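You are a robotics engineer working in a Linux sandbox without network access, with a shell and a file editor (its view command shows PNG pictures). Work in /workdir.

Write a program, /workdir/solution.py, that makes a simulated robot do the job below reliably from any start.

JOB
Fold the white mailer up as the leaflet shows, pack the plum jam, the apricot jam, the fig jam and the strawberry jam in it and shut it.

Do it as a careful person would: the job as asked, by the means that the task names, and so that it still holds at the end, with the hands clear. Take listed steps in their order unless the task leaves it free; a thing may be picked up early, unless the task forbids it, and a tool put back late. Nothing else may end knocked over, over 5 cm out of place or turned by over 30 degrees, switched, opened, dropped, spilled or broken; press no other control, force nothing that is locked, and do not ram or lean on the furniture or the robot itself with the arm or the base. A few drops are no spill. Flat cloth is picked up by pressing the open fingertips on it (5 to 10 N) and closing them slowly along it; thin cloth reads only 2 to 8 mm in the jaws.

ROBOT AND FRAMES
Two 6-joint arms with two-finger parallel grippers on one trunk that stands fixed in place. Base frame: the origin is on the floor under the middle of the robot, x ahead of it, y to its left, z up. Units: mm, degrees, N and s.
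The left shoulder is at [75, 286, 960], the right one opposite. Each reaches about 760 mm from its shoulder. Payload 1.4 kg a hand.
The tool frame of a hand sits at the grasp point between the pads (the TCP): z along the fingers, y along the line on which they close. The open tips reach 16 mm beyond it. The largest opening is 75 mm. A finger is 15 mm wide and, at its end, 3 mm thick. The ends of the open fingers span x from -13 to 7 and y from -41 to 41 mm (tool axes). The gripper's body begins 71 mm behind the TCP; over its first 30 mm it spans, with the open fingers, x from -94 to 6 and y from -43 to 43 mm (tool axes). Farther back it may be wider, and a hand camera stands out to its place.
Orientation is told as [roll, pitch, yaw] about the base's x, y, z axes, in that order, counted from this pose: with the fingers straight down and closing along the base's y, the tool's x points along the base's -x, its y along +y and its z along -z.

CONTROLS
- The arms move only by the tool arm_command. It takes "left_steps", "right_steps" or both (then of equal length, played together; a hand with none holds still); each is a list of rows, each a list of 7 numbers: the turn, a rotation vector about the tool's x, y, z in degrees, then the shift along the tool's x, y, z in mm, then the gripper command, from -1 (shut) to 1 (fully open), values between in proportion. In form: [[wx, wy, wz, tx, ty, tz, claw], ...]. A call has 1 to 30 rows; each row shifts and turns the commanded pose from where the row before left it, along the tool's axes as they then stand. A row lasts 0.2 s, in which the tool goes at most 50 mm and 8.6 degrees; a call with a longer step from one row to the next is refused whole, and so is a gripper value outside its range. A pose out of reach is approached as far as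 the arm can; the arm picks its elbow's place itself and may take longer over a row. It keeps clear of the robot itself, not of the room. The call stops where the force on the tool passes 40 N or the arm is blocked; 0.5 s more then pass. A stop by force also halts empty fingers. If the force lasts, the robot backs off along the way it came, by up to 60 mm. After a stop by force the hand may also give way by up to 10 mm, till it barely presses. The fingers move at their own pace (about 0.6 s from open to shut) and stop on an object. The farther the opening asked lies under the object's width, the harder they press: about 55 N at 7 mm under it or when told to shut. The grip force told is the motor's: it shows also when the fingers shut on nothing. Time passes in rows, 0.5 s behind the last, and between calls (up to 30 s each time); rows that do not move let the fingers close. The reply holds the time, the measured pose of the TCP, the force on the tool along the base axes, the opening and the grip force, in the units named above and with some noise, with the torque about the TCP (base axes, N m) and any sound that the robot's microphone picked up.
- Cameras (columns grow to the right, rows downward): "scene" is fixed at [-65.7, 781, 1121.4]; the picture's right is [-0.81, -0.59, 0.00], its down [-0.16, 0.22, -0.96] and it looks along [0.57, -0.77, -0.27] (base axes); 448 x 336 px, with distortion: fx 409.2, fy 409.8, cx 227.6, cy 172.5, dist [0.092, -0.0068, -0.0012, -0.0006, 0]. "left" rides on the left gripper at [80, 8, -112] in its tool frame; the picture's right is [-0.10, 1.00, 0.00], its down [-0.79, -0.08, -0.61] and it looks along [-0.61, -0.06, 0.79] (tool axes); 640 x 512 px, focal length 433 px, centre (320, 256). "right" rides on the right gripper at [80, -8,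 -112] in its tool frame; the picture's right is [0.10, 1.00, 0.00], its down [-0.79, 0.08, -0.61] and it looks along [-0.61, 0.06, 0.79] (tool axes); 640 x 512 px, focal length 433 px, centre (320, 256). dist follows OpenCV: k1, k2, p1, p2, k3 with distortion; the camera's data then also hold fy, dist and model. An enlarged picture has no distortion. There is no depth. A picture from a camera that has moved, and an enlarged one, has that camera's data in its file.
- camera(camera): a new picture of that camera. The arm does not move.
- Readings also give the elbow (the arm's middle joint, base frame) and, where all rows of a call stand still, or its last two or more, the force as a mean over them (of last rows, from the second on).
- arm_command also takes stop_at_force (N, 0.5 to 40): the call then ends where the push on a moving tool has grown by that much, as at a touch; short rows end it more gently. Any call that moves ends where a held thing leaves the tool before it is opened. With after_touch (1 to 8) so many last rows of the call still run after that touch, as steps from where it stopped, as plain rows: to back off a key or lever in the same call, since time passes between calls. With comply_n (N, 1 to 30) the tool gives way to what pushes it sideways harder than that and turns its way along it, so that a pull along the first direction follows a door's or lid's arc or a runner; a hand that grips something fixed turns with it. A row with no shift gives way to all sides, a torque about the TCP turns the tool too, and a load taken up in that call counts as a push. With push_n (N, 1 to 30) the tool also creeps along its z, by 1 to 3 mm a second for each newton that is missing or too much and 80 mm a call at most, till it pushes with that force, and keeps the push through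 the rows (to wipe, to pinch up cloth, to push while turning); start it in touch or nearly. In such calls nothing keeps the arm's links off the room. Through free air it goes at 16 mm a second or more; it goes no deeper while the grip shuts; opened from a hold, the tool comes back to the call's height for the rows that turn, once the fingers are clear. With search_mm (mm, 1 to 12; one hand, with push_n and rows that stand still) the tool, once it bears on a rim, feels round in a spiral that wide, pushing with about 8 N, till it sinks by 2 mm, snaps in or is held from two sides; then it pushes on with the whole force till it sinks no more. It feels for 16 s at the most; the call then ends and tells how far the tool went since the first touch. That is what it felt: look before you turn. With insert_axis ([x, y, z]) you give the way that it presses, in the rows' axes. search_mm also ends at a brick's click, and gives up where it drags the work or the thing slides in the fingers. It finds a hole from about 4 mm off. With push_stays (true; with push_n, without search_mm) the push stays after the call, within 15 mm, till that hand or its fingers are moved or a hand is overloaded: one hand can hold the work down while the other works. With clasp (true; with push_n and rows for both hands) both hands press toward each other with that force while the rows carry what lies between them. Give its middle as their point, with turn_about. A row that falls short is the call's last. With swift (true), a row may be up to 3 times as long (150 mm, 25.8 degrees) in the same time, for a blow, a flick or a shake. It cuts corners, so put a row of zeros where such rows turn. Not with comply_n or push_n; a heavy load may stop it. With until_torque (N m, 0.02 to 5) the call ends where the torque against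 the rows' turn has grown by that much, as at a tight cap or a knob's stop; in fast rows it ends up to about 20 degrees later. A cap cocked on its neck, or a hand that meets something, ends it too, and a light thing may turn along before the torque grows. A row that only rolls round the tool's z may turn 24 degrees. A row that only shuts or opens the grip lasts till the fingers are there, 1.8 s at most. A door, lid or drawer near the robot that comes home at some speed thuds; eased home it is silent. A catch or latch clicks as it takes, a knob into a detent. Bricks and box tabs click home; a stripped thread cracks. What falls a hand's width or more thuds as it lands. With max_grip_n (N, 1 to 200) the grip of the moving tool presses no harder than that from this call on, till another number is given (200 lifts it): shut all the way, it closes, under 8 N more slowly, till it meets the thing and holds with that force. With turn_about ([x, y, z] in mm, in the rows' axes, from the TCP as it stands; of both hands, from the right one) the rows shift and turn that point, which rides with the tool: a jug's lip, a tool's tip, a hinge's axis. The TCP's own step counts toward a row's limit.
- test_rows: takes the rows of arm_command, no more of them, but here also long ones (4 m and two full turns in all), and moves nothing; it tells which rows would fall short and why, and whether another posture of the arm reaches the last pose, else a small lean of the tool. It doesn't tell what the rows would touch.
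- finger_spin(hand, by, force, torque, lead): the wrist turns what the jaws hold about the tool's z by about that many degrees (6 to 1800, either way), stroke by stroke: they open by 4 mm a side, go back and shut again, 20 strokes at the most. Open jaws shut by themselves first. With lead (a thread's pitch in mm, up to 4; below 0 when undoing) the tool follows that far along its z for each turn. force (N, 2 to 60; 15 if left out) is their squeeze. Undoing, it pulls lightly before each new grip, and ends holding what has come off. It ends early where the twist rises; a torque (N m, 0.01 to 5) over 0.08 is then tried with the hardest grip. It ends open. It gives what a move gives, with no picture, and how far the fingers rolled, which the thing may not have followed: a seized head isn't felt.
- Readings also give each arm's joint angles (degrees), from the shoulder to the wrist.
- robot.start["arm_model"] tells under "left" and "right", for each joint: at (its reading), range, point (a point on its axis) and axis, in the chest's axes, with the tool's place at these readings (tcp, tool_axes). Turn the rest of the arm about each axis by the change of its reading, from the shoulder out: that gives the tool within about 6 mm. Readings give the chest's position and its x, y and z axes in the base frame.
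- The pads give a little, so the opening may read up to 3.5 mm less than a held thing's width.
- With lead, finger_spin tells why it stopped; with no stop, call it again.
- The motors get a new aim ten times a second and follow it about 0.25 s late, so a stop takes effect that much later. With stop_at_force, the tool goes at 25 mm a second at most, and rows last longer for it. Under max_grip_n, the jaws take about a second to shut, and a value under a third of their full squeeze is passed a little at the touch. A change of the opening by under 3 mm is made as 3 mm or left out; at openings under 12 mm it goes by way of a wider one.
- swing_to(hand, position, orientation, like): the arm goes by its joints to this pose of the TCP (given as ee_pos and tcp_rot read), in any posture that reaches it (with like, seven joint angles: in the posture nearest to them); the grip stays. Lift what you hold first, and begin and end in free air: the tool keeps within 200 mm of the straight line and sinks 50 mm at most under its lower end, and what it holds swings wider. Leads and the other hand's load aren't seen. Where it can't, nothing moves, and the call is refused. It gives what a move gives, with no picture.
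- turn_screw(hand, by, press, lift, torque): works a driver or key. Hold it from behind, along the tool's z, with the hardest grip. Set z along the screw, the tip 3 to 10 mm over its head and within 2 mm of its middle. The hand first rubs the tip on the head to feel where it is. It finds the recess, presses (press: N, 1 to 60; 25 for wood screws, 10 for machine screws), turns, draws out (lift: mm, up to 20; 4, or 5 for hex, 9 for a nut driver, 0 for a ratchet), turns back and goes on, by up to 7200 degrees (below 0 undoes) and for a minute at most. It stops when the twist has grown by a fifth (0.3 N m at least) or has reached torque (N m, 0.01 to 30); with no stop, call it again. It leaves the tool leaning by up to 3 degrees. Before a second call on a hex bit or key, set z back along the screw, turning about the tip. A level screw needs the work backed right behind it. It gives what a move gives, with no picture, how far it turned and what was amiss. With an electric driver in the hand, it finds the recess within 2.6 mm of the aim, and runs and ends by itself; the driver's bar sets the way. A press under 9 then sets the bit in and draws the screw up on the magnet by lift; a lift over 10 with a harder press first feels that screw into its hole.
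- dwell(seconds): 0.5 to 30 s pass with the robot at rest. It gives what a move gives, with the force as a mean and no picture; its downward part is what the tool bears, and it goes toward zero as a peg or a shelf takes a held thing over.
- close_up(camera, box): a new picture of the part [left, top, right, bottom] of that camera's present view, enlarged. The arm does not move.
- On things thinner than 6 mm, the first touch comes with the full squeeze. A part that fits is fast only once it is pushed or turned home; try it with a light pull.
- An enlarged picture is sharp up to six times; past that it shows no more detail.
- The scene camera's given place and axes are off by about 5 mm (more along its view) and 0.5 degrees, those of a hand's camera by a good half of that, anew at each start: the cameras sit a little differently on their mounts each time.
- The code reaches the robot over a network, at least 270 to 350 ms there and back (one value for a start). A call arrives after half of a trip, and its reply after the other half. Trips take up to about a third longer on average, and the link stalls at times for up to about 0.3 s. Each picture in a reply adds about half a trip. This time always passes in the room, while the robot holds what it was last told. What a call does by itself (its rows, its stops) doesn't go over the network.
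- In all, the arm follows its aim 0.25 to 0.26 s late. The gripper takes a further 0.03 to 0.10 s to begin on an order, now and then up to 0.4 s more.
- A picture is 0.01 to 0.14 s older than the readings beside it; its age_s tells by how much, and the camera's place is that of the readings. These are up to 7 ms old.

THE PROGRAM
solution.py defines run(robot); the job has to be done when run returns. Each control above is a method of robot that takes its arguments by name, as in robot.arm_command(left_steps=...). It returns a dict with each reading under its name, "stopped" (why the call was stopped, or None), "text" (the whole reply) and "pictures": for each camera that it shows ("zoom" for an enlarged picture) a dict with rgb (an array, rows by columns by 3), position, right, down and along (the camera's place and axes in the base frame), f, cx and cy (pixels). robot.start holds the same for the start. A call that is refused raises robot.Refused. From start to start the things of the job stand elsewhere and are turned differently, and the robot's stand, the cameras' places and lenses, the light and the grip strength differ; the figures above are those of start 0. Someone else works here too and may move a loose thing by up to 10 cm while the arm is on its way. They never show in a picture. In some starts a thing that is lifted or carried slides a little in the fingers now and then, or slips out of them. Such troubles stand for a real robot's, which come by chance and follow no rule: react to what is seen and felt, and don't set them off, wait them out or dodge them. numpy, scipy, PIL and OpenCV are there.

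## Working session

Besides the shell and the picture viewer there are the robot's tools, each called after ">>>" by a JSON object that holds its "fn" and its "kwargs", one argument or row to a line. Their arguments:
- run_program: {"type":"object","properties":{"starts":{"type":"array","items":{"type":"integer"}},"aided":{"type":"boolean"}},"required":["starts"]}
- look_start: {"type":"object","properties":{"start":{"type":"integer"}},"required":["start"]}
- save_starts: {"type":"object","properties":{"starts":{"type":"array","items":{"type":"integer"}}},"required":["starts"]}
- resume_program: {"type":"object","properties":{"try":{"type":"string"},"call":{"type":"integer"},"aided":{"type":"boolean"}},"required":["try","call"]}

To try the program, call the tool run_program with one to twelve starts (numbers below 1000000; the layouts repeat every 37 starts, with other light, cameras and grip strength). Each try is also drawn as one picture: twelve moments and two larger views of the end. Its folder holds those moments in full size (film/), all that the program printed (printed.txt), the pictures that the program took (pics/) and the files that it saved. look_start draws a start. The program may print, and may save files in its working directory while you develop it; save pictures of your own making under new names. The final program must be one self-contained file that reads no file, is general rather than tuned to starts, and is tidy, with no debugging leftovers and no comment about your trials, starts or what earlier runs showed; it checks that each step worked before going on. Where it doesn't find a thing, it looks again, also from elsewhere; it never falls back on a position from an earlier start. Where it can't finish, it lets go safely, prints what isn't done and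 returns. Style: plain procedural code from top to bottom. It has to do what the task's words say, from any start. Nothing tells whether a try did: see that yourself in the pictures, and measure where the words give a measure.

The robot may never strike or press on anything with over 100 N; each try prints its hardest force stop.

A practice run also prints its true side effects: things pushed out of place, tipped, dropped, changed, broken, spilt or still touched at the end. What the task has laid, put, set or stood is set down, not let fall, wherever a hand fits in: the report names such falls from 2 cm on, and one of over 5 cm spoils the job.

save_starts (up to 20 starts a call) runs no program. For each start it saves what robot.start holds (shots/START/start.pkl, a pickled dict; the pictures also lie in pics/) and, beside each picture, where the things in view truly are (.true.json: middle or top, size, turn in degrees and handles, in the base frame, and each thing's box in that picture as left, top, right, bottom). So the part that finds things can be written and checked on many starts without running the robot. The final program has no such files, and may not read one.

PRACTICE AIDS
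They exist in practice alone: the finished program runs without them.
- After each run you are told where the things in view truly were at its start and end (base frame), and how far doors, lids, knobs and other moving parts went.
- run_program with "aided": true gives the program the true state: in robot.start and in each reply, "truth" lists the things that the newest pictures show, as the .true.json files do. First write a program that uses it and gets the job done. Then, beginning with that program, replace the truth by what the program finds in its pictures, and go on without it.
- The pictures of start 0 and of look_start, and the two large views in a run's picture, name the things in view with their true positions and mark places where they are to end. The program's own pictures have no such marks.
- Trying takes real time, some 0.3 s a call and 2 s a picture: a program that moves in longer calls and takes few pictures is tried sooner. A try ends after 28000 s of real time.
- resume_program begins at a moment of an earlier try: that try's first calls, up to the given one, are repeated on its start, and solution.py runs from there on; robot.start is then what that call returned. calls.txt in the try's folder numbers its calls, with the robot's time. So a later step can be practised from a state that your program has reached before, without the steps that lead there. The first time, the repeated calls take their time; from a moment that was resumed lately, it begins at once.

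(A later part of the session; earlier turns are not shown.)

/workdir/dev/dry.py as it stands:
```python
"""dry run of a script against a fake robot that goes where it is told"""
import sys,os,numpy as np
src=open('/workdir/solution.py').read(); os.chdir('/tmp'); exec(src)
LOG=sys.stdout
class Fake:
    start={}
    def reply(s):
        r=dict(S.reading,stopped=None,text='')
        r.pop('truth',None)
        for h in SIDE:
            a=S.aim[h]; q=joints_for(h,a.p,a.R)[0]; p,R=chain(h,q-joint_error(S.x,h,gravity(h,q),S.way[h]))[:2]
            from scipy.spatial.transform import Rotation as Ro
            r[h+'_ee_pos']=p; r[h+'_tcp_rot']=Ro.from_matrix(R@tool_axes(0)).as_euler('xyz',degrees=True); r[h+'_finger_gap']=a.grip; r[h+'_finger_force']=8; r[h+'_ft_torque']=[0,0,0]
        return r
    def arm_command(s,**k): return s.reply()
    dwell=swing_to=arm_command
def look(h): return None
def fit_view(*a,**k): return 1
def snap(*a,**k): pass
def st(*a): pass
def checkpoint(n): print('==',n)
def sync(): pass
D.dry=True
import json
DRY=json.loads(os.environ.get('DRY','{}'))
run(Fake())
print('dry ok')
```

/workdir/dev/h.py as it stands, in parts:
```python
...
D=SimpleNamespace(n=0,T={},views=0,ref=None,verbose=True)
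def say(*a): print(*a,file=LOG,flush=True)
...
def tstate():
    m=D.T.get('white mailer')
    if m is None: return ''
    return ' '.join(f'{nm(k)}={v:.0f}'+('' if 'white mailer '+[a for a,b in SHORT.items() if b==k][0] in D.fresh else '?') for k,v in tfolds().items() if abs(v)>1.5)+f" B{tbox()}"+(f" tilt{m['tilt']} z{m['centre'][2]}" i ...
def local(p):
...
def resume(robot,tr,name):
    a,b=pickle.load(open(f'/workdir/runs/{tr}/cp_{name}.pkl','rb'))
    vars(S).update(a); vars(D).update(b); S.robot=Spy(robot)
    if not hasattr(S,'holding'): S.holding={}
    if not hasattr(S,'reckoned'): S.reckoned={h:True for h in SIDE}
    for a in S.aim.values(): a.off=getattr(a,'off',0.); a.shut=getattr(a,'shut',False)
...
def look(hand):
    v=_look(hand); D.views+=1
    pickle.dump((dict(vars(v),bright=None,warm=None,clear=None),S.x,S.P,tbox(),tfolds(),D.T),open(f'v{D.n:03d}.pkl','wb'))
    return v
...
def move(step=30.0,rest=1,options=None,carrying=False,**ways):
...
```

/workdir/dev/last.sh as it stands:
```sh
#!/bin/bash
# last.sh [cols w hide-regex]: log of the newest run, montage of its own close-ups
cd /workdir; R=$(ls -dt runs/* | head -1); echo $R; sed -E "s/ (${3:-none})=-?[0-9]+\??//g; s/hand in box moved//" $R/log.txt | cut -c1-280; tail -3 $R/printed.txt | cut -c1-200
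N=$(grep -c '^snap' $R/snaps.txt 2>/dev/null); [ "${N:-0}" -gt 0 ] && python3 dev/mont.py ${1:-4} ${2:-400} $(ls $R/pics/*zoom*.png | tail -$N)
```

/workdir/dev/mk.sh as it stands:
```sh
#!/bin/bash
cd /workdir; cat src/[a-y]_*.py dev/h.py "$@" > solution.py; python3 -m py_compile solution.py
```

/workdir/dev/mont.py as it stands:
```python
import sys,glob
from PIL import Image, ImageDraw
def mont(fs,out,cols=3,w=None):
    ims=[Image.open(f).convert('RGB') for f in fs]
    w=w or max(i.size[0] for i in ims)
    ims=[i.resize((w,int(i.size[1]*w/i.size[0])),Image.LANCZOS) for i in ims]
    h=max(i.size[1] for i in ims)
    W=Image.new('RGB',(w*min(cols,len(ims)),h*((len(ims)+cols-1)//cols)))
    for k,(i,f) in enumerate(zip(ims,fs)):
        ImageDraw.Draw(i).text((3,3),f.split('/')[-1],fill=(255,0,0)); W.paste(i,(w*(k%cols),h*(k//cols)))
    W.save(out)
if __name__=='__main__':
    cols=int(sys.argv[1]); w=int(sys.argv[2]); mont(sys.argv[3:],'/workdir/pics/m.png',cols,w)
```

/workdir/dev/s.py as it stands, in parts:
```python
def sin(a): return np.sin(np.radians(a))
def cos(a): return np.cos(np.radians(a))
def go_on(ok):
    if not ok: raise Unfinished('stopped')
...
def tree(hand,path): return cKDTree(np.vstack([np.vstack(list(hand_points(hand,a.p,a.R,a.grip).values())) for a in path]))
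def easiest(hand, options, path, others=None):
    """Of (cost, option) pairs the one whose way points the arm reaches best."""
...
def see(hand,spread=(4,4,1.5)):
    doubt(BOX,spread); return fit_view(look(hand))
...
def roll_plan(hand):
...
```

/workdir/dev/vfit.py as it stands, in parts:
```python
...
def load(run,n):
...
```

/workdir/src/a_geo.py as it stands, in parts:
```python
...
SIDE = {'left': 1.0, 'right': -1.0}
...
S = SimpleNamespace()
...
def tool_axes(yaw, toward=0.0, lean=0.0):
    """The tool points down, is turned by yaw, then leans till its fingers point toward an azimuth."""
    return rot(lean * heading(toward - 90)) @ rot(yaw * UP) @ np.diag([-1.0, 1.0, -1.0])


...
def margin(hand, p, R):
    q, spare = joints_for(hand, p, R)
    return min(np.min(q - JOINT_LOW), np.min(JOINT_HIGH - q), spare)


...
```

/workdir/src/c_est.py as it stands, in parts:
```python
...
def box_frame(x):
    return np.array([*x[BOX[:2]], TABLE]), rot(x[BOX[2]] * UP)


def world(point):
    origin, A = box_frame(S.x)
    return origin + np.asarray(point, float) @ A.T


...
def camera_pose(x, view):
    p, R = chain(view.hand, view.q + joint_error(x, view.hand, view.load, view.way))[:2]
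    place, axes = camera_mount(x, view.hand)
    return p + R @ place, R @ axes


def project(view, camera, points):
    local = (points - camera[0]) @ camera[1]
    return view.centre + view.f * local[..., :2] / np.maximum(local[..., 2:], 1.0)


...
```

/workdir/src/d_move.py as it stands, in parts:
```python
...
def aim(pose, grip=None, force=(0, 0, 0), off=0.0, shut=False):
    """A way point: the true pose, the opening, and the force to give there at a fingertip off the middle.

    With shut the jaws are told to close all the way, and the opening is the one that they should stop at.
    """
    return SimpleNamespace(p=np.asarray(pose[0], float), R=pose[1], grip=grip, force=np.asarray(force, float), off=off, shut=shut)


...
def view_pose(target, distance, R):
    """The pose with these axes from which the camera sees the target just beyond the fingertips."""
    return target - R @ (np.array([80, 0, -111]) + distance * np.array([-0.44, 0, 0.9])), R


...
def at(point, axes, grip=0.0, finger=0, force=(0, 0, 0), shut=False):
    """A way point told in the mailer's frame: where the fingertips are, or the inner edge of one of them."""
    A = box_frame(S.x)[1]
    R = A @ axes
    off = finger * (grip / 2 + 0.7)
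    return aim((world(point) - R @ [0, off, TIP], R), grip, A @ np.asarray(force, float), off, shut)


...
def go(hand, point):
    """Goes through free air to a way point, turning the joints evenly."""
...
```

>>> {"fn": "resume_program", "kwargs": {
  "try": "050_start35",
  "call": 263,
  "aided": true
}}

```text
start 35: the program ran to its end; ended at 811 s after 8 calls; force stops 0; side effects: jam box is still touched; jam box right dust is still touched; picture: runs/051_start35/film.png
truly, at the start (base frame, mm): white mailer middle [388.0, 149.0, 771.0], turned -86.0 degrees; plum jam middle [497.0, -108.0, 799.0], turned -120.0 degrees; white mailer inside top [392.0, 149.0, 773.0], turned -86.0 degrees; apricot jam middle [443.0, -167.0, 799.0], turned -144.0 degrees; fig jam middle [502.0, -221.0, 799.0], turned -120.0 degrees; strawberry jam middle [556.0, -162.0, 799.0], turned -144.0 degrees; white mailer front wall middle [300.0, 142.0, 771.0], turned to 0.0 degrees (shut 90.0, open 0.0); white mailer right front ear middle [309.0, 32.0, 771.0], turned to -0.0 degrees (shut 90.0, open 0.0); white mailer right inner wall middle [402.0, -40.0, 771.0], turned to 0.0 degrees (shut 90.0, open 0.0); white mailer right wall top middle [400.0, -6.0, 771.0], turned to 0.0 degrees (shut 90.0, open 0.0); white mailer right outer wall middle [397.0, 29.0, 771.0], turned to -0.0 degrees (shut 90.0, open 0.0); jam tray middle [499.0, -164.0, 776.0], turned -132.0 degrees; white mailer left front ear middle [293.0, 252.0, 771.0], turned to -0.0 degrees (shut 90.0, open 0.0); white mailer left outer wall middle [379.0, 268.0, 771.0], turned to -0.0 degrees (shut 90.0, open 0.0); white mailer back wall middle [477.0, 155.0, 771.0], turned to -0.0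 degrees (shut 90.0, open 0.0); white mailer right back ear middle [484.0, 45.0, 771.0], turned to 0.0 degrees (shut 90.0, open 0.0)
truly, at the end (base frame, mm): white mailer middle [405.0, 158.0, 771.0], turned -90.0 degrees; plum jam middle [461.0, -115.0, 799.0], turned -120.0 degrees; white mailer inside top [409.0, 158.0, 773.0], turned -90.0 degrees; apricot jam middle [443.0, -167.0, 799.0], turned -144.0 degrees; fig jam middle [502.0, -221.0, 799.0], turned -120.0 degrees; white mailer right back ear middle [443.0, 67.0, 805.0], turned to 73.7 degrees (shut 90.0, open 0.0); white mailer right front ear middle [369.0, 74.0, 805.0], turned to 90.9 degrees (shut 90.0, open 0.0); white mailer right outer wall middle [405.0, 38.0, 772.0], turned to 0.6 degrees (shut 90.0, open 0.0); white mailer left inner wall middle [404.0, 257.0, 837.0], turned to 71.8 degrees (shut 90.0, open 0.0); white mailer left wall top middle [404.0, 286.0, 824.0], turned to 39.6 degrees (shut 90.0, open 0.0); white mailer right wall top middle [406.0, 4.0, 772.0], turned to 0.0 degrees (shut 90.0, open 0.0); white mailer left front ear middle [368.0, 244.0, 805.0], turned to 88.2 degrees (shut 90.0, open 0.0); white mailer left outer wall middle [404.0, 267.0, 796.0], turned to 51.1 degrees (shut 90.0, open 0.0); white mailer back wall middle [467.0, 159.0, 803.0], turned to 82.3 degrees (shut 90.0, open 0.0); white mailer left back ear middle [440.0, 244.0, 805.0], turned to 88.0 degrees (shut 90.0, open 0.0); white mailer front wall middle [343.0, 158.0, 802.0], turned to 82.6 degrees (shut 90.0, open 0.0)
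truly, parts that move: white mailer front wall turns from 90 (shut) to 0 (open) degrees: 0 at the start, 0 to 83 on the way, 82.6 at the end; white mailer right front ear turns from 90 (shut) to 0 (open) degrees: -0 at the start, -0 to 94.3 on the way, 90.9 at the end; white mailer right inner wall turns from 90 (shut) to 0 (open) degrees: 0 at the start, 0 to 20.9 on the way, 20.9 at the end; white mailer right wall top turns from 90 (shut) to 0 (open) degrees: 0 at the start, 0 to 0 on the way, 0 at the end; white mailer right outer wall turns from 90 (shut) to 0 (open) degrees: -0 at the start, -0 to 0.8 on the way, 0.6 at the end; white mailer left front ear turns from 90 (shut) to 0 (open) degrees: -0 at the start, -0 to 103 on the way, 88.2 at the end; white mailer left outer wall turns from 90 (shut) to 0 (open) degrees: -0 at the start, -0 to 92.4 on the way, 51.1 at the end; white mailer back wall turns from 90 (shut) to 0 (open) degrees: -0 at the start, -0 to 84.8 on the way, 82.3 at the end
```

```bash
cd /workdir && dev/last.sh 3 520 'iR|wL|wR|tuck|feR|beR|lid'
```

```text
runs/051_start35
   easiest (1, 15, 0) margin 34 room 11
264 (20, 0) l [29.4 81.9 20.6] e [-0.6 -3.8  0.6] F [-7.5  0.4 13. ] g 10.9 1 front=83? feL=90 oL=90 back=82 tL=59 beL=90 iL=119 B[404. 159.   1.]
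265 (16, 6) l [29.4 82.2 18. ] e [-0.6 -3.5  2. ] F [-11.9   1.6  27.1] g 10.6 1 front=83? feL=90 oL=90 back=82 tL=65 beL=90 iL=113 B[404. 158.   0.]
266 ('shut', 10) l [30.1 82.1 18.7] e [ 0.1 -3.1  2.7] F [-13.9   2.   26.6] g 9.0 17 front=83? feL=90 oL=90 back=82 tL=68 beL=90 iL=112 B[405. 158.   0.]
267 ('shut', 20) l [30.3 81.9 19.1] e [ 0.3 -3.3  3.1] F [-10.    1.6  24. ] g 9.0 18 front=83? feL=90 oL=90 back=82 tL=69 beL=90 iL=111 B[405. 158.   0.]
268 ('shut', 40) l [30.6 82.4 19.2] e [ 0.6 -2.8  3.2] F [-9.6  1.9 21.1] g 8.7 37 front=83? feL=90 oL=90 back=83 tL=69 beL=90 iL=111 B[405. 158.   0.]
270 off front=83? feL=88 oL=51 back=82 tL=40 beL=88 iL=72 B[405. 158.   0.]
```

View /workdir/pics/m.png

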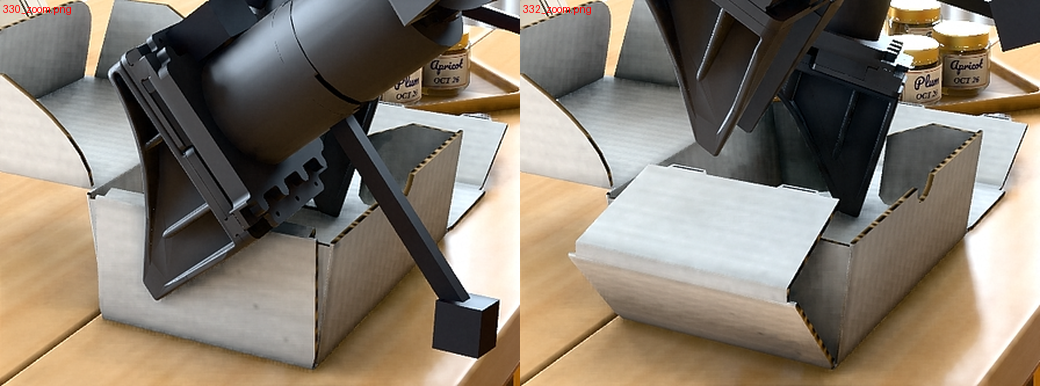

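```bash
cd /workdir && python3 - <<'EOF'
import json,glob
seen={}
for f in sorted(glob.glob('shots/35/pics/*.true.json')):
    d=json.load(open(f))
    for t in (d if isinstance(d,list) else d.get('things',d)):
        seen[t['name']]=t
for n,t in seen.items():
    if 'right' not in n and 'jam' not in n: print({k:v for k,v in t.items() if k!='box'})
EOF
ls pics | head -50
```

```text
{'name': 'white mailer', 'centre': [388.0, 149.0, 771.0], 'size': [176.0, 115.0, 3.0], 'yaw': -86.0, 'tilt': 0, 'foot_top_z': [770.0, 773.0]}
{'name': 'white mailer inside', 'top': [392.0, 149.0, 773.0], 'size': [132.0, 88.0], 'yaw': -86.0}
{'name': 'white mailer front wall', 'centre': [300.0, 142.0, 771.0], 'moves': 'turns', 'axis': [-0.07, 1.0, 0.0], 'pivot': [331.0, 144.0, 771.0], 'now': 0.0, 'shut_open': [90.0, 0.0]}
{'name': 'white mailer left front ear', 'centre': [293.0, 252.0, 771.0], 'handles': [[295.0, 273.0, 771.0]], 'moves': 'turns', 'axis': [1.0, 0.07, 0.0], 'pivot': [293.0, 227.0, 771.0], 'now': -0.0, 'shut_open': [90.0, 0.0]}
{'name': 'white mailer left outer wall', 'centre': [379.0, 268.0, 771.0], 'moves': 'turns', 'axis': [1.0, 0.07, 0.0], 'pivot': [382.0, 237.0, 771.0], 'now': -0.0, 'shut_open': [90.0, 0.0]}
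{'name': 'white mailer back wall', 'centre': [477.0, 155.0, 771.0], 'moves': 'turns', 'axis': [0.07, -1.0, 0.0], 'pivot': [446.0, 153.0, 771.0], 'now': -0.0, 'shut_open': [90.0, 0.0]}
lay.png
m.png
scenes.png
v.png
z.png
```

```bash
cd /workdir && python3 - <<'EOF'
import json,glob,numpy as np
seen={}
for f in sorted(glob.glob('shots/*/pics/*.true.json')):
    d=json.load(open(f)); d=d if isinstance(d,list) else d.get('things',d)
    m=[t for t in d if t['name']=='white mailer']
    if not m: continue
    m=m[0]; a=np.radians(m['yaw']+90); A=np.array([[np.cos(a),np.sin(a),0],[-np.sin(a),np.cos(a),0],[0,0,1]])
    for t in d:
        if 'pivot' in t:
            L=lambda p:(A@(np.array(p)-[*m['centre'][:2],770]))
            seen.setdefault(t['name'],[]).append(np.r_[L(t['centre']),L(t['pivot']),L(t['handles'][0]) if 'handles' in t else [0,0,0]])
np.set_printoptions(precision=1,suppress=True,linewidth=200)
for n,v in seen.items():
    if 'right' not in n: print(n,len(v),np.mean(v,0))
EOF
ls runs/00[1-5]*/pics | head -40
```

```text
white mailer back wall 111 [89.2 -0.   1.  57.5  0.1  1.   0.   0.   0. ]
white mailer front wall 108 [-88.7  -0.1   1.  -57.5  -0.1   1.    0.    0.    0. ]
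white mailer lid 9 [176.2   0.4   1.  120.2   0.6   1.    0.    0.    0. ]
white mailer tuck flap 6 [260.2   0.3   1.  232.1   0.3   1.  280.4   0.3   1. ]
white mailer left front ear 105 [-87.7 110.4   1.  -89.7  84.9   1.  -83.7 130.3   1. ]
white mailer left outer wall 99 [ -0.1 119.9   1.    0.   88.3   1.    0.    0.    0. ]
white mailer left wall top 69 [  0.1 154.9   1.    0.  151.2   1.    0.    0.    0. ]
white mailer left inner wall 21 [  0.3 189.1   1.    0.4 158.    1.    0.5 212.4   1. ]
white mailer left back ear 12 [ 88.3 110.3   1.   90.1  84.6   1.   84.2 130.4   1. ]
white mailer left lid wing 6 [177.7  99.6   1.  175.4  76.5   1.  189.4 122.    1. ]
runs/002_start1/pics:
000_left.json
000_left.png
000_right.json
000_right.png
000_scene.json
000_scene.png

runs/003_start1/pics:
000_left.json
000_left.png
000_right.json
000_right.png
000_scene.json
000_scene.png
001_zoom.json
001_zoom.png
002_zoom.json
002_zoom.png
003_zoom.json
003_zoom.png
004_zoom.json
004_zoom.png
005_zoom.json
005_zoom.png
006_zoom.json
006_zoom.png
007_zoom.json
007_zoom.png
008_zoom.json
008_zoom.png

runs/005_start1/pics:
000_left.json
000_left.png
000_right.json
000_right.png
000_scene.json
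000_scene.png
002_left.json
```

```bash
cd /workdir && cat > dev/e8.py <<'EOF'
def run(robot):
    resume(robot,'050_start35','slant'); hand='left'; A,_=roll_plan(hand)
    try:
        for z,F in ((18,0),(14,3),(12,10)):
            go_on(move(4,3,**{hand:[A(79.5,z,11,0,(0,-F),slant=50,u=30)]})); st((z,F),hand)
        for n in (3,6,10,20):
            go_on(move(4,5,dict(max_grip_n=n),**{hand:[A(80,12,9,0,(0,-10),slant=50,u=30,shut=True)]})); st(('shut',n),hand)
        snap(100)
        move(10,1,dict(max_grip_n=200),**{hand:[A(80,22,10,0,slant=50,u=30),A(70,26,30,0,slant=50,u=30),A(70,26,30,0,slant=50,u=30),A(70,100,30,0,slant=30,u=0)]}); st('off'); snap(100)
    except Unfinished as e: say('UNFINISHED',e)
EOF
dev/mk.sh dev/s.py dev/e8.py; python3 dev/dry.py
```

```text
   easiest (1, 15, 0) margin 34 room 11
   near 266 {'l body-feL': 0}
   near 267 {'l body-feL': 0}
   near 268 {'l body-feL': 0}
   near 269 {'l body-feL': 0}
   near 270 {'l body-feL': 0}
dry ok
```

>>> {"fn": "resume_program", "kwargs": {
  "try": "050_start35",
  "call": 263,
  "aided": true
}}

```text
start 35: the program ran to its end; ended at 817 s after 10 calls; force stops 0; side effects: jam box is still touched; jam box right dust is still touched; picture: runs/052_start35/film.png
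truly, at the start (base frame, mm): white mailer middle [388.0, 149.0, 771.0], turned -86.0 degrees; plum jam middle [497.0, -108.0, 799.0], turned -120.0 degrees; white mailer inside top [392.0, 149.0, 773.0], turned -86.0 degrees; apricot jam middle [443.0, -167.0, 799.0], turned -144.0 degrees; fig jam middle [502.0, -221.0, 799.0], turned -120.0 degrees; strawberry jam middle [556.0, -162.0, 799.0], turned -144.0 degrees; white mailer front wall middle [300.0, 142.0, 771.0], turned to 0.0 degrees (shut 90.0, open 0.0); white mailer right front ear middle [309.0, 32.0, 771.0], turned to -0.0 degrees (shut 90.0, open 0.0); white mailer right inner wall middle [402.0, -40.0, 771.0], turned to 0.0 degrees (shut 90.0, open 0.0); white mailer right wall top middle [400.0, -6.0, 771.0], turned to 0.0 degrees (shut 90.0, open 0.0); white mailer right outer wall middle [397.0, 29.0, 771.0], turned to -0.0 degrees (shut 90.0, open 0.0); jam tray middle [499.0, -164.0, 776.0], turned -132.0 degrees; white mailer left front ear middle [293.0, 252.0, 771.0], turned to -0.0 degrees (shut 90.0, open 0.0); white mailer left outer wall middle [379.0, 268.0, 771.0], turned to -0.0 degrees (shut 90.0, open 0.0); white mailer back wall middle [477.0, 155.0, 771.0], turned to -0.0 degrees (shut 90.0, open 0.0); white mailer right back ear middle [484.0, 45.0, 771.0], turned to 0.0 degrees (shut 90.0, open 0.0)
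truly, at the end (base frame, mm): white mailer middle [405.0, 158.0, 771.0], turned -90.0 degrees; plum jam middle [461.0, -115.0, 799.0], turned -120.0 degrees; apricot jam middle [443.0, -167.0, 799.0], turned -144.0 degrees; fig jam middle [502.0, -221.0, 799.0], turned -120.0 degrees; white mailer right back ear middle [443.0, 66.0, 805.0], turned to 73.7 degrees (shut 90.0, open 0.0); white mailer right front ear middle [369.0, 73.0, 805.0], turned to 90.9 degrees (shut 90.0, open 0.0); white mailer right outer wall middle [406.0, 38.0, 772.0], turned to 0.5 degrees (shut 90.0, open 0.0); white mailer left inner wall middle [404.0, 256.0, 837.0], turned to 71.8 degrees (shut 90.0, open 0.0); white mailer left wall top middle [404.0, 286.0, 824.0], turned to 39.6 degrees (shut 90.0, open 0.0); white mailer right wall top middle [406.0, 3.0, 772.0], turned to 0.0 degrees (shut 90.0, open 0.0); white mailer left front ear middle [368.0, 243.0, 805.0], turned to 88.2 degrees (shut 90.0, open 0.0); white mailer back wall middle [467.0, 158.0, 803.0], turned to 82.2 degrees (shut 90.0, open 0.0); white mailer left outer wall middle [404.0, 266.0, 796.0], turned to 51.1 degrees (shut 90.0, open 0.0); white mailer left back ear middle [441.0, 244.0, 805.0], turned to 88.0 degrees (shut 90.0, open 0.0); white mailer front wall middle [343.0, 157.0, 802.0], turned to 82.6 degrees (shut 90.0, open 0.0); white mailer right inner wall middle [406.0, -29.0, 783.0], turned to 20.9 degrees (shut 90.0, open 0.0)
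truly, parts that move: white mailer front wall turns from 90 (shut) to 0 (open) degrees: 0 at the start, 0 to 82.6 on the way, 82.6 at the end; white mailer right front ear turns from 90 (shut) to 0 (open) degrees: -0 at the start, -0 to 90.9 on the way, 90.9 at the end; white mailer right inner wall turns from 90 (shut) to 0 (open) degrees: 0 at the start, 0 to 20.9 on the way, 20.9 at the end; white mailer right wall top turns from 90 (shut) to 0 (open) degrees: 0 at the start, 0 to 0 on the way, 0 at the end; white mailer right outer wall turns from 90 (shut) to 0 (open) degrees: -0 at the start, -0 to 0.8 on the way, 0.5 at the end; white mailer left front ear turns from 90 (shut) to 0 (open) degrees: -0 at the start, -0 to 90.8 on the way, 88.2 at the end; white mailer left outer wall turns from 90 (shut) to 0 (open) degrees: -0 at the start, -0 to 90.5 on the way, 51.1 at the end; white mailer back wall turns from 90 (shut) to 0 (open) degrees: -0 at the start, -0 to 82.6 on the way, 82.2 at the end
```

```bash
cd /workdir && dev/last.sh 3 520 'iR|wL|wR|tuck|feR|beR|lid'
```

```text
runs/052_start35
   easiest (1, 15, 0) margin 34 room 11
264 (18, 0) l [32.7 81.5 20.9] e [ 2.7 -4.2  2.9] F [-9.3  0.9 16.4] g 11.5 1 front=82 feL=90 oL=90 back=82 tL=62 beL=90 iL=115 B[405. 159.   0.]
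265 (14, 3) l [34.5 81.6 20.6] e [ 4.5 -4.1  6.6] F [-14.9   1.6  27.3] g 11.5 1 front=82 feL=90 oL=90 back=82 tL=68 beL=90 iL=110 B[406. 158.   0.]
   near 266 {'l body-feL': 0}
266 (12, 10) l [31.4 81.9 16.2] e [ 1.4 -3.8  4.2] F [-7.2  0.3 26.2] g 11.5 1 front=83 feL=90 oL=90 back=83 tL=69 beL=90 iL=108 B[406. 158.   0.]
   near 267 {'l body-feL': 0}
267 ('shut', 3) l [31.4 81.5 15.9] e [ 1.4 -3.7  3.9] F [-9.4  4.5 27.8] g 10.4 17 front=83 feL=90 oL=90 back=83 tL=69 beL=90 iL=109 B[406. 158.   0.]
   near 268 {'l body-feL': 0}
268 ('shut', 6) l [31.2 81.9 15. ] e [ 1.2 -3.3  3. ] F [-12.4   2.8  28.8] g 10.4 6 front=83 feL=91 oL=90 back=83 tL=69 beL=90 iL=109 B[406. 158.   0.]
   near 269 {'l body-feL': 0}
269 ('shut', 10) l [31.3 82.2 15. ] e [ 1.3 -3.   3. ] F [-10.9   2.4  29.9] g 10.4 10 front=83 feL=91 oL=90 back=83 tL=69 beL=90 iL=110 B[406. 158.   0.]
   near 270 {'l body-feL': 0}
270 ('shut', 20) l [31.3 82.  15. ] e [ 1.3 -3.2  3. ] F [-7.5  3.4 27.2] g 9.8 19 front=83 feL=91 oL=90 back=83 tL=69 beL=91 iL=110 B[406. 158.   0.]
272 off front=83 feL=88 oL=51 back=82 tL=40 beL=88 iL=72 B[405. 158.   0.]
```

```bash
cd /workdir && cat >> dev/h.py <<'EOF'
def zoom(hand,target,size):
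    print('snap',file=open('snaps.txt','a'))
    v=look(hand)
    if v is None: return
    c=camera_pose(S.x,v); u=project(v,c,world(target)); h=size*v.f/np.linalg.norm(world(target)-c[0])
    S.robot.close_up(camera=hand,box=[int(max(0,u[0]-h*1.25)),int(max(0,u[1]-h)),int(min(640,u[0]+h*1.25)),int(min(512,u[1]+h))])
EOF
cat > dev/e8.py <<'EOF'
def run(robot):
    resume(robot,'050_start35','slant'); hand='left'; A,_=roll_plan(hand)
    try:
        for z,F in ((18,0),(14,3)):
            go_on(move(4,3,**{hand:[A(79.5,z,11,0,(0,-F),slant=50,u=30)]})); st((z,F),hand)
        h,P,ax,grip,press=D.hold; S.holding={'left':S.aim['left']}
        move(15,**{h:[at(P+[0,0,4],ax,grip),at(P+[0,0,100],ax,grip)]})
        B=box_frame(S.x)[1]
        pose=view_pose(world([0,80,5]),250,B@tool_axes(80,80,18)); say(margin('right',*pose))
        go('right',aim(pose,75)); st('view','left'); zoom('right',[0,80,10],60); zoom('right',[-30,80,5],25)
        go_on(move(4,5,dict(max_grip_n=20),**{hand:[A(80,14,9,0,(0,-3),slant=50,u=30,shut=True)]})); st(('shut',20),hand); zoom('right',[-30,80,5],25)
        pose=view_pose(world([0,-150,5]),200,B@tool_axes(0,180,25)); say(margin('right',*pose))
        go('right',aim(pose,75)); zoom('right',[-30,-81,3],25); zoom('right',[-20,-205,20],40)
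    except Unfinished as e: say('UNFINISHED',e)
EOF
dev/mk.sh dev/s.py dev/e8.py; python3 dev/dry.py
```

```text
   easiest (1, 15, 0) margin 34 room 11
-46.243473581125045
   near 267 {'hands': 3}
   margin right [367.1 149.7 861.2] (array([ 55.2,  73.8,  13.8,  76.4,  81.6, -27. ]), np.float64(3.5887411172552675e-05))Traceback (most recent call last):
  File "/workdir/dev/dry.py", line 26, in <module>
    run(Fake())
    ~~~^^^^^^^^
  File "<string>", line 1015, in run
  File "<string>", line 625, in go
  File "<string>", line 796, in move
RuntimeError: hands
```

```bash
cd /workdir && sed -i 's/250,B@tool_axes(80,80,18)/320,B@tool_axes(80,70,25)/' dev/e8.py && dev/mk.sh dev/s.py dev/e8.py; python3 dev/dry.py
```

```text
   easiest (1, 15, 0) margin 34 room 11
33.936817714778954
-82.33439673171381
   margin right [367.6 -24.5 829.7] (array([ 34. ,  82.1,  13.8, 105.9,  77.6,  28.2]), np.float64(3.5887411172552675e-05))
UNFINISHED the right arm cannot reach where it has to go
dry ok
```

```bash
cd /workdir && sed -i 's/world(\[0,-150,5\]),200,B@tool_axes(0,180,25)/world([0,-150,5]),240,B@tool_axes(0,0,0)/' dev/e8.py && dev/mk.sh dev/s.py dev/e8.py; python3 dev/dry.py
```

```text
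   easiest (1, 15, 0) margin 34 room 11
33.936817714778954
8.776673617356366
dry ok
```

>>> {"fn": "resume_program", "kwargs": {
  "try": "050_start35",
  "call": 263,
  "aided": true
}}

```text
start 35: the program ran to its end; ended at 821 s after 17 calls; force stops 0; side effects: jam box left side is still touched; jam box left roll is still touched; picture: runs/053_start35/film.png
truly, at the start (base frame, mm): white mailer middle [388.0, 149.0, 771.0], turned -86.0 degrees; plum jam middle [497.0, -108.0, 799.0], turned -120.0 degrees; white mailer inside top [392.0, 149.0, 773.0], turned -86.0 degrees; apricot jam middle [443.0, -167.0, 799.0], turned -144.0 degrees; fig jam middle [502.0, -221.0, 799.0], turned -120.0 degrees; strawberry jam middle [556.0, -162.0, 799.0], turned -144.0 degrees; white mailer front wall middle [300.0, 142.0, 771.0], turned to 0.0 degrees (shut 90.0, open 0.0); white mailer right front ear middle [309.0, 32.0, 771.0], turned to -0.0 degrees (shut 90.0, open 0.0); white mailer right inner wall middle [402.0, -40.0, 771.0], turned to 0.0 degrees (shut 90.0, open 0.0); white mailer right wall top middle [400.0, -6.0, 771.0], turned to 0.0 degrees (shut 90.0, open 0.0); white mailer right outer wall middle [397.0, 29.0, 771.0], turned to -0.0 degrees (shut 90.0, open 0.0); jam tray middle [499.0, -164.0, 776.0], turned -132.0 degrees; white mailer left front ear middle [293.0, 252.0, 771.0], turned to -0.0 degrees (shut 90.0, open 0.0); white mailer left outer wall middle [379.0, 268.0, 771.0], turned to -0.0 degrees (shut 90.0, open 0.0); white mailer back wall middle [477.0, 155.0, 771.0], turned to -0.0 degrees (shut 90.0, open 0.0); white mailer right back ear middle [484.0, 45.0, 771.0], turned to 0.0 degrees (shut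 90.0, open 0.0)
truly, at the end (base frame, mm): white mailer middle [410.0, 158.0, 772.0], turned -90.0 degrees; plum jam middle [461.0, -115.0, 799.0], turned -120.0 degrees; white mailer inside top [414.0, 158.0, 774.0], turned -90.0 degrees; apricot jam middle [443.0, -167.0, 799.0], turned -144.0 degrees; strawberry jam middle [556.0, -162.0, 799.0], turned -144.0 degrees; white mailer left inner wall middle [409.0, 240.0, 806.0], turned to 109.2 degrees (shut 90.0, open 0.0); white mailer left outer wall middle [409.0, 247.0, 803.0], turned to 89.8 degrees (shut 90.0, open 0.0); white mailer left wall top middle [409.0, 244.0, 836.0], turned to 69.5 degrees (shut 90.0, open 0.0); white mailer left front ear middle [373.0, 243.0, 805.0], turned to 89.5 degrees (shut 90.0, open 0.0); white mailer back wall middle [471.0, 158.0, 804.0], turned to 82.7 degrees (shut 90.0, open 0.0); white mailer right front ear middle [374.0, 74.0, 807.0], turned to 91.3 degrees (shut 90.0, open 0.0); white mailer right inner wall middle [410.0, -29.0, 785.0], turned to 20.9 degrees (shut 90.0, open 0.0); white mailer right back ear middle [447.0, 66.0, 807.0], turned to 73.7 degrees (shut 90.0, open 0.0); white mailer right wall top middle [410.0, 3.0, 774.0], turned to -0.0 degrees (shut 90.0, open 0.0); white mailer left lid wing middle [530.0, 239.0, 861.0], turned to 83.9 degrees (shut 90.0, open 0.0); white mailer right outer wall middle [410.0, 38.0, 774.0], turned to -0.4 degrees (shut 90.0, open 0.0)
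truly, parts that move: white mailer front wall turns from 90 (shut) to 0 (open) degrees: 0 at the start, 0 to 82.7 on the way, 82.7 at the end; white mailer right front ear turns from 90 (shut) to 0 (open) degrees: -0 at the start, -0 to 91.4 on the way, 91.3 at the end; white mailer right inner wall turns from 90 (shut) to 0 (open) degrees: 0 at the start, 0 to 20.9 on the way, 20.9 at the end; white mailer right wall top turns from 90 (shut) to 0 (open) degrees: 0 at the start, 0 to 0 on the way, -0 at the end; white mailer right outer wall turns from 90 (shut) to 0 (open) degrees: -0 at the start, -0.4 to 0.8 on the way, -0.4 at the end; white mailer left front ear turns from 90 (shut) to 0 (open) degrees: -0 at the start, -0 to 90.2 on the way, 89.5 at the end; white mailer left outer wall turns from 90 (shut) to 0 (open) degrees: -0 at the start, -0 to 90.4 on the way, 89.8 at the end; white mailer back wall turns from 90 (shut) to 0 (open) degrees: -0 at the start, -0 to 82.7 on the way, 82.7 at the end
```

```bash
cd /workdir && dev/last.sh 3 600 'iR|wL|wR|tuck|feR|beR|lid'
```

```text
runs/053_start35
   easiest (1, 15, 0) margin 34 room 11
264 (18, 0) l [32.3 81.3 21.3] e [ 2.3 -4.4  3.3] F [-8.4  1.  15.5] g 11.5 1 front=82 feL=90 oL=90 back=82 tL=60 beL=90 iL=117 B[405. 159.   0.]
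265 (14, 3) l [34.6 81.4 21.1] e [ 4.6 -4.3  7.1] F [-13.3   1.3  26.7] g 11.5 1 front=82 feL=90 oL=90 back=82 tL=66 beL=90 iL=111 B[406. 158.   0.]
33.936817714778954
268 view l [36.5 79.7 21.9] e [ 6.5 -6.   7.9] F [-5.6 -0.2 16.1] g 11.8 2 front=83 feL=90 oL=90 back=83 tL=69 beL=90 iL=109 B[405. 157.  -2.]
273 ('shut', 20) l [37.5 80.8 22. ] e [ 7.5 -4.4  8. ] F [-3.7  0.7 10.7] g 8.7 30 front=83 feL=90 oL=90 back=83 tL=70 beL=90 iL=110 B[409. 158.   0.]
8.776673617356366
```

View /workdir/pics/m.png

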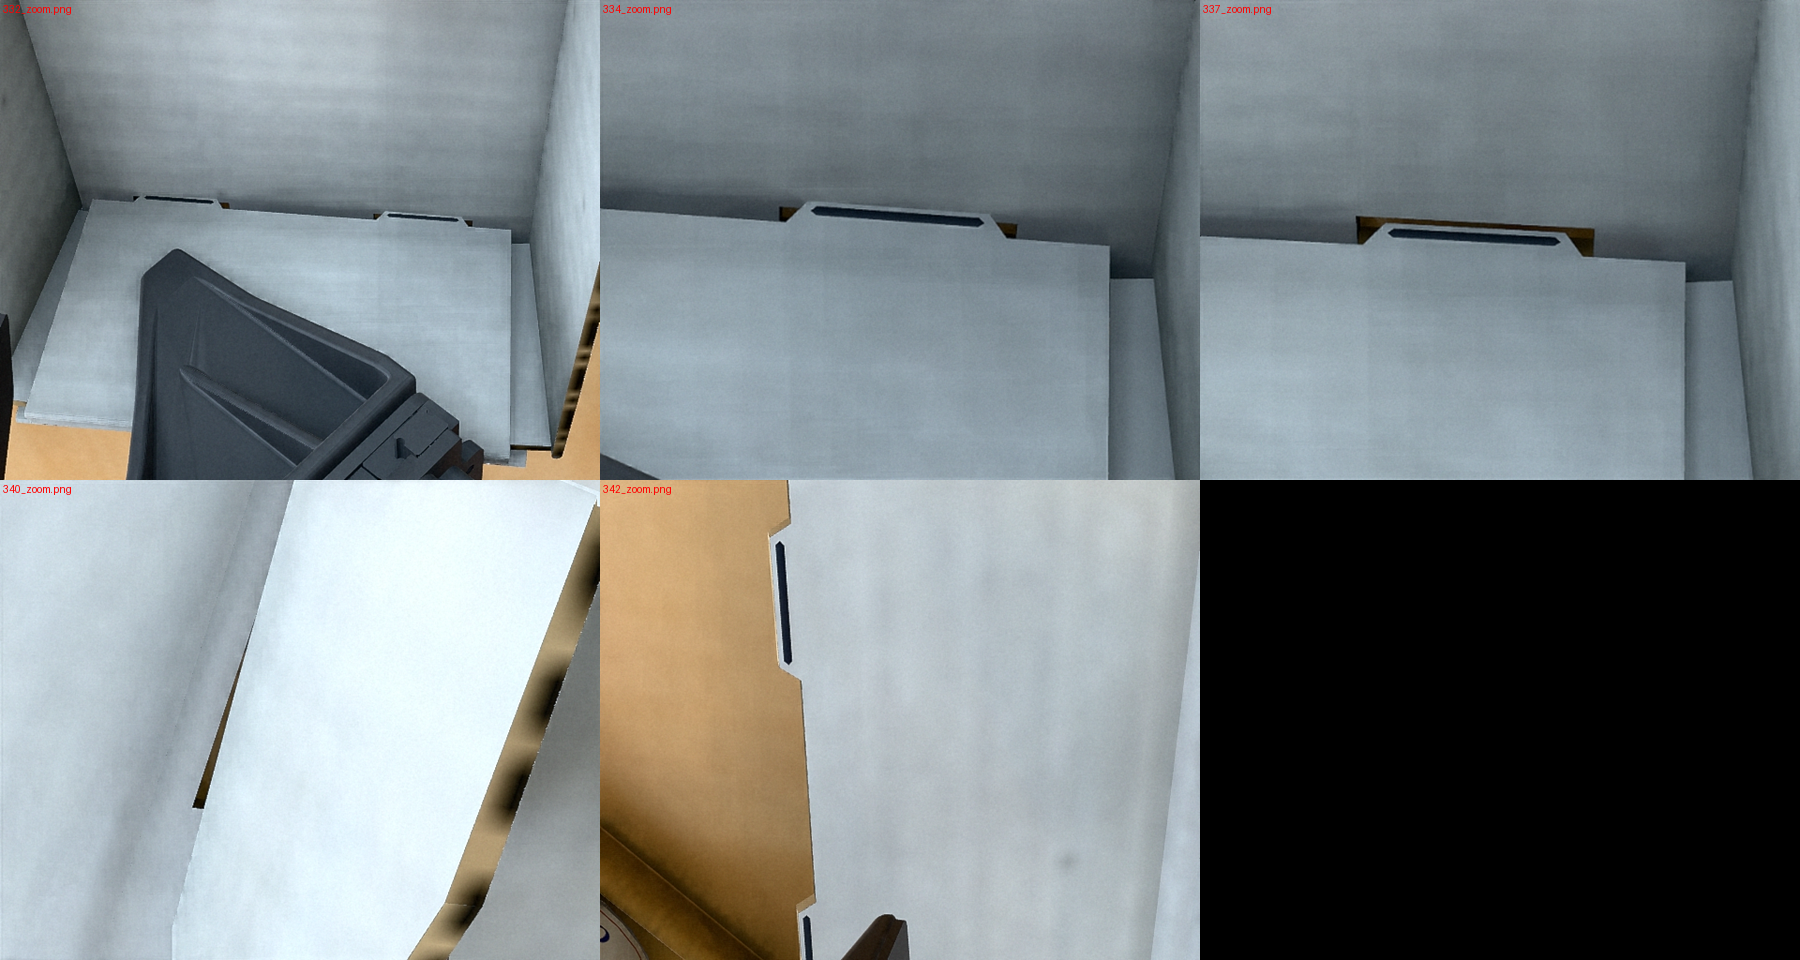

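```bash
cd /workdir && sed -i "s/f'{nm(k)}={v:.0f}'/f'{nm(k)}={v:.{getattr(D,\"dec\",0)}f}'/" dev/h.py && cat > dev/e8.py <<'EOF'
def run(robot):
    resume(robot,'050_start35','slant'); hand='left'; A,_=roll_plan(hand); D.dec=1
    try:
        for v,z,g,l,F in ((68,22,22,0,0),(68,18,22,0,0),(68,14,22,0,3),(68,14,22,0,8),(68,14,22,-6,8),(68,14,22,-12,8),(68,14,22,6,8),(68,22,22,0,0)):
            go_on(move(4,3,**{hand:[A(v,z,g,l,(0,-F),slant=50,u=30)]})); st((v,z,g,l,F),hand)
        for v,z,g,l,F in ((72,22,18,0,0),(72,14,18,0,3),(72,14,18,0,8)):
            go_on(move(4,3,**{hand:[A(v,z,g,l,(0,-F),slant=50,u=45)]})); st((v,z,g,l,F),hand)
        snap(60,(0,85,40))
    except Unfinished as e: say('UNFINISHED',e)
EOF
dev/mk.sh dev/s.py dev/e8.py; python3 dev/dry.py | tail -1
```

```text
dry ok
```

>>> {"fn": "resume_program", "kwargs": {
  "try": "050_start35",
  "call": 263,
  "aided": true
}}

```text
start 35: the program ran to its end; ended at 823 s after 13 calls; force stops 0; side effects: jam box is still touched; jam box left inner is still touched; jam box right dust is still touched; jam box left roll is still touched; picture: runs/054_start35/film.png
truly, at the start (base frame, mm): white mailer middle [388.0, 149.0, 771.0], turned -86.0 degrees; plum jam middle [497.0, -108.0, 799.0], turned -120.0 degrees; white mailer inside top [392.0, 149.0, 773.0], turned -86.0 degrees; apricot jam middle [443.0, -167.0, 799.0], turned -144.0 degrees; fig jam middle [502.0, -221.0, 799.0], turned -120.0 degrees; strawberry jam middle [556.0, -162.0, 799.0], turned -144.0 degrees; white mailer front wall middle [300.0, 142.0, 771.0], turned to 0.0 degrees (shut 90.0, open 0.0); white mailer right front ear middle [309.0, 32.0, 771.0], turned to -0.0 degrees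 (shut 90.0, open 0.0); white mailer right inner wall middle [402.0, -40.0, 771.0], turned to 0.0 degrees (shut 90.0, open 0.0); white mailer right wall top middle [400.0, -6.0, 771.0], turned to 0.0 degrees (shut 90.0, open 0.0); white mailer right outer wall middle [397.0, 29.0, 771.0], turned to -0.0 degrees (shut 90.0, open 0.0); jam tray middle [499.0, -164.0, 776.0], turned -132.0 degrees; white mailer left front ear middle [293.0, 252.0, 771.0], turned to -0.0 degrees (shut 90.0, open 0.0); white mailer left outer wall middle [379.0, 268.0, 771.0], turned to -0.0 degrees (shut 90.0, open 0.0); white mailer back wall middle [477.0, 155.0, 771.0], turned to -0.0 degrees (shut 90.0, open 0.0); white mailer right back ear middle [484.0, 45.0, 771.0], turned to 0.0 degrees (shut 90.0, open 0.0)
truly, at the end (base frame, mm): white mailer middle [406.0, 158.0, 771.0], turned -90.0 degrees; plum jam middle [461.0, -115.0, 799.0], turned -120.0 degrees; apricot jam middle [443.0, -167.0, 799.0], turned -144.0 degrees; white mailer left back ear middle [443.0, 243.0, 805.0], turned to 89.4 degrees (shut 90.0, open 0.0); white mailer left outer wall middle [407.0, 247.0, 803.0], turned to 89.2 degrees (shut 90.0, open 0.0); white mailer left inner wall middle [407.0, 236.0, 806.0], turned to 96.5 degrees (shut 90.0, open 0.0); white mailer right back ear middle [443.0, 66.0, 805.0], turned to 73.7 degrees (shut 90.0, open 0.0); white mailer right front ear middle [370.0, 74.0, 805.0], turned to 90.9 degrees (shut 90.0, open 0.0); white mailer left wall top middle [407.0, 244.0, 835.0], turned to 75.0 degrees (shut 90.0, open 0.0); white mailer right outer wall middle [405.0, 38.0, 772.0], turned to 0.4 degrees (shut 90.0, open 0.0); white mailer left front ear middle [371.0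, 244.0, 805.0], turned to 89.4 degrees (shut 90.0, open 0.0); white mailer right wall top middle [405.0, 3.0, 772.0], turned to 0.0 degrees (shut 90.0, open 0.0); white mailer back wall middle [468.0, 158.0, 803.0], turned to 82.5 degrees (shut 90.0, open 0.0); white mailer front wall middle [345.0, 159.0, 802.0], turned to 82.7 degrees (shut 90.0, open 0.0); white mailer left lid wing middle [529.0, 237.0, 857.0], turned to 83.9 degrees (shut 90.0, open 0.0); white mailer right inner wall middle [405.0, -29.0, 783.0], turned to 20.9 degrees (shut 90.0, open 0.0)
truly, parts that move: white mailer front wall turns from 90 (shut) to 0 (open) degrees: 0 at the start, 0 to 82.7 on the way, 82.7 at the end; white mailer right front ear turns from 90 (shut) to 0 (open) degrees: -0 at the start, -0 to 90.9 on the way, 90.9 at the end; white mailer right inner wall turns from 90 (shut) to 0 (open) degrees: 0 at the start, 0 to 20.9 on the way, 20.9 at the end; white mailer right wall top turns from 90 (shut) to 0 (open) degrees: 0 at the start, 0 to 0 on the way, 0 at the end; white mailer right outer wall turns from 90 (shut) to 0 (open) degrees: -0 at the start, -0 to 0.8 on the way, 0.4 at the end; white mailer left front ear turns from 90 (shut) to 0 (open) degrees: -0 at the start, -0 to 92.9 on the way, 89.4 at the end; white mailer left outer wall turns from 90 (shut) to 0 (open) degrees: -0 at the start, -0 to 90.7 on the way, 89.2 at the end; white mailer back wall turns from 90 (shut) to 0 (open) degrees: -0 at the start, -0 to 82.6 on the way, 82.5 at the end
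```

```bash
cd /workdir && sed -i 's/=-?\[0-9\]+\\??/=-?[0-9.]+\\??/' dev/last.sh; dev/last.sh 1 800 'iR|wL|wR|tuck|feR|beR|lid' | grep -v near
```

```text
runs/054_start35
   easiest (1, 15, 0) margin 34 room 11
264 (68, 22, 22, 0, 0) l [28.3 76.8 21.5] e [-1.7 -2.9 -0.5] F [-4.   0.7  5.7] g 21.6 0 front=81.6 feL=89.5 oL=89.8 back=81.6 tL=51.2 beL=89.5 iL=115.7 B[403. 159.   2.]
265 (68, 18, 22, 0, 0) l [32.  76.8 20.5] e [ 2.  -2.9  2.5] F [-8.3  1.6 13.7] g 21.6 1 front=81.6 feL=89.5 oL=89.2 back=81.6 tL=67.3 beL=89.5 iL=99.2 B[404. 159.   1.]
266 (68, 14, 22, 0, 3) l [34.7 77.2 20.4] e [ 4.7 -2.5  6.4] F [-12.8   1.3  25.7] g 21.6 1 front=81.9 feL=89.8 oL=89.3 back=81.9 tL=72.1 beL=89.8 iL=94.6 B[404. 158.   0.]
267 (68, 14, 22, 0, 8) l [33.7 77.2 19.1] e [ 3.7 -2.5  5.1] F [-10.2   1.5  26.1] g 21.6 1 front=82.2 feL=90.0 oL=89.3 back=82.1 tL=74.5 beL=90.0 iL=92.4 B[405. 158.   0.]
268 (68, 14, 22, -6, 8) l [32.5 77.4 17.9] e [ 2.5 -2.2  2.7] F [-4.8  2.8 20.8] g 23.0 7 front=82.5 feL=92.9 oL=90.7 back=82.4 tL=74.4 beL=92.9 iL=94.9 B[405. 158.   0.]
269 (68, 14, 22, -12, 8) l [31.9 79.  18.3] e [ 1.9 -0.4  1.9] F [ 0.7  4.  14.3] g 23.2 11 front=82.6 feL=92.2 oL=90.6 back=82.5 tL=70.3 beL=92.2 iL=102.6 B[404. 158.   1.]
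   !! 270 stopped in row 4 (left hand): the held thing left the tool; the commanded pose is now the measured one
271 (68, 14, 22, 6, 8) l [35.2 75.9 20.2] e [ 5.2 -3.7  7.4] F [-4.6 -3.1 19.2] g 21.3 0 front=82.7 feL=89.3 oL=88.9 back=82.6 tL=76.3 beL=89.3 iL=88.9 B[404. 158.   1.]
272 (68, 22, 22, 0, 0) l [30.6 75.3 23.8] e [ 0.6 -4.4  1.8] F [ 0.7 -0.2 -0.8] g 21.8 1 front=82.7 feL=89.3 oL=89.0 back=82.6 tL=65.4 beL=89.3 iL=100.0 B[404. 158.   1.]
273 (72, 22, 18, 0, 0) l [43.8 77.7 21.1] e [-1.2 -4.  -0.9] F [ 0.  -1.   0.9] g 19.0 0 front=82.7 feL=89.5 oL=89.6 back=82.4 tL=61.6 beL=89.4 iL=109.6 B[404. 158.   1.]
274 (72, 14, 18, 0, 3) l [48.4 77.9 18.9] e [ 3.4 -3.8  4.9] F [-14.5   1.3  25.3] g 19.3 1 front=82.7 feL=89.4 oL=89.2 back=82.5 tL=74.8 beL=89.4 iL=96.7 B[406. 158.   0.]
275 (72, 14, 18, 0, 8) l [47.9 78.3 18.2] e [ 2.9 -3.4  4.2] F [-10.8  -0.9  26.8] g 19.0 0 front=82.7 feL=89.4 oL=89.2 back=82.5 tL=74.9 beL=89.4 iL=96.6 B[406. 158.   0.]
```

View /workdir/pics/m.png

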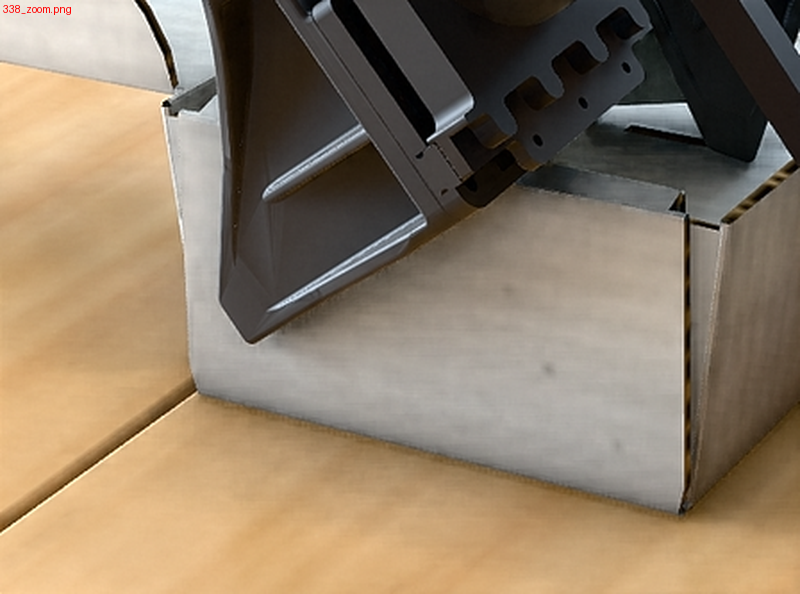

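```bash
cd /workdir && cat >> dev/s.py <<'EOF'
def draw_plan(hand,others):
    s=SIDE[hand]
    def point(o,g,z=0,F=0):
        yaw,lean=o
        return at([0,s*65,61+z],tool_axes(90*s+yaw,-90*s+yaw,lean),g,0,[0,0,-F])
    o=easiest(hand,[(abs(y)/3+abs(l-44)/2,(y,l)) for y in range(-20,21,5) for l in (36,40,44,48)],lambda o:[point(o,64,40),point(o,64),point(o,40,-4)],others)
    return lambda *a: point(o,*a)
def draw_walls(hand,H):
    go(hand,H(64,50)); see(hand)
    go_on(move(10,**{hand:[H(64,10),H(64,0,3)]})); st('on ears',hand)
    go_on(move(4,2,**{hand:[H(58,-2,4),H(52,-3,5),H(46,-3,6),H(40,-3,6)]})); st('drawn',hand)
    go_on(move(4,2,**{hand:[H(40,-3,12)]})); st('held',hand)
    S.holding={hand:S.aim[hand]}
EOF
cat > dev/e8.py <<'EOF'
def run(robot):
    resume(robot,'050_start35','slant'); hand='left'; A,_=roll_plan(hand); D.dec=1; sync()
    try:
        go_on(move(4,3,**{hand:[A(74,24,16,0,slant=50,u=30)]})); st('loose',hand)
        h,P,ax,grip,press=D.hold; S.holding={}
        move(15,**{h:[at(P+[0,0,4],ax,grip),at(P+[0,0,100],ax,grip)]}); st('free',hand); sync()
        draw_walls('right',draw_plan('right',tree('left',[S.aim['left']]))); snap(100); checkpoint('drawn')
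        for z,F in ((20,0),(16,3)):
            go_on(move(4,3,**{hand:[A(78,z,13,0,(0,-F),slant=50,u=30)]})); st((z,F),hand)
        for n in (6,20):
            go_on(move(4,5,dict(max_grip_n=n),**{hand:[A(80,16,9,0,(0,-3),slant=50,u=30,shut=True)]})); st(('shut',n),hand)
        move(10,1,dict(max_grip_n=200),**{hand:[A(80,22,10,0,slant=50,u=30),A(70,26,30,0,slant=50,u=30),A(70,26,30,0,slant=50,u=30),A(70,100,30,0,slant=30,u=0)]}); st('off'); snap(100)
    except Unfinished as e: say('UNFINISHED',e)
EOF
dev/mk.sh dev/s.py dev/e8.py; python3 dev/dry.py
```

```text
   easiest (1, 15, 0) margin 34 room 11
   easiest (20, 44) margin 16 room 31
== drawn
dry ok
```

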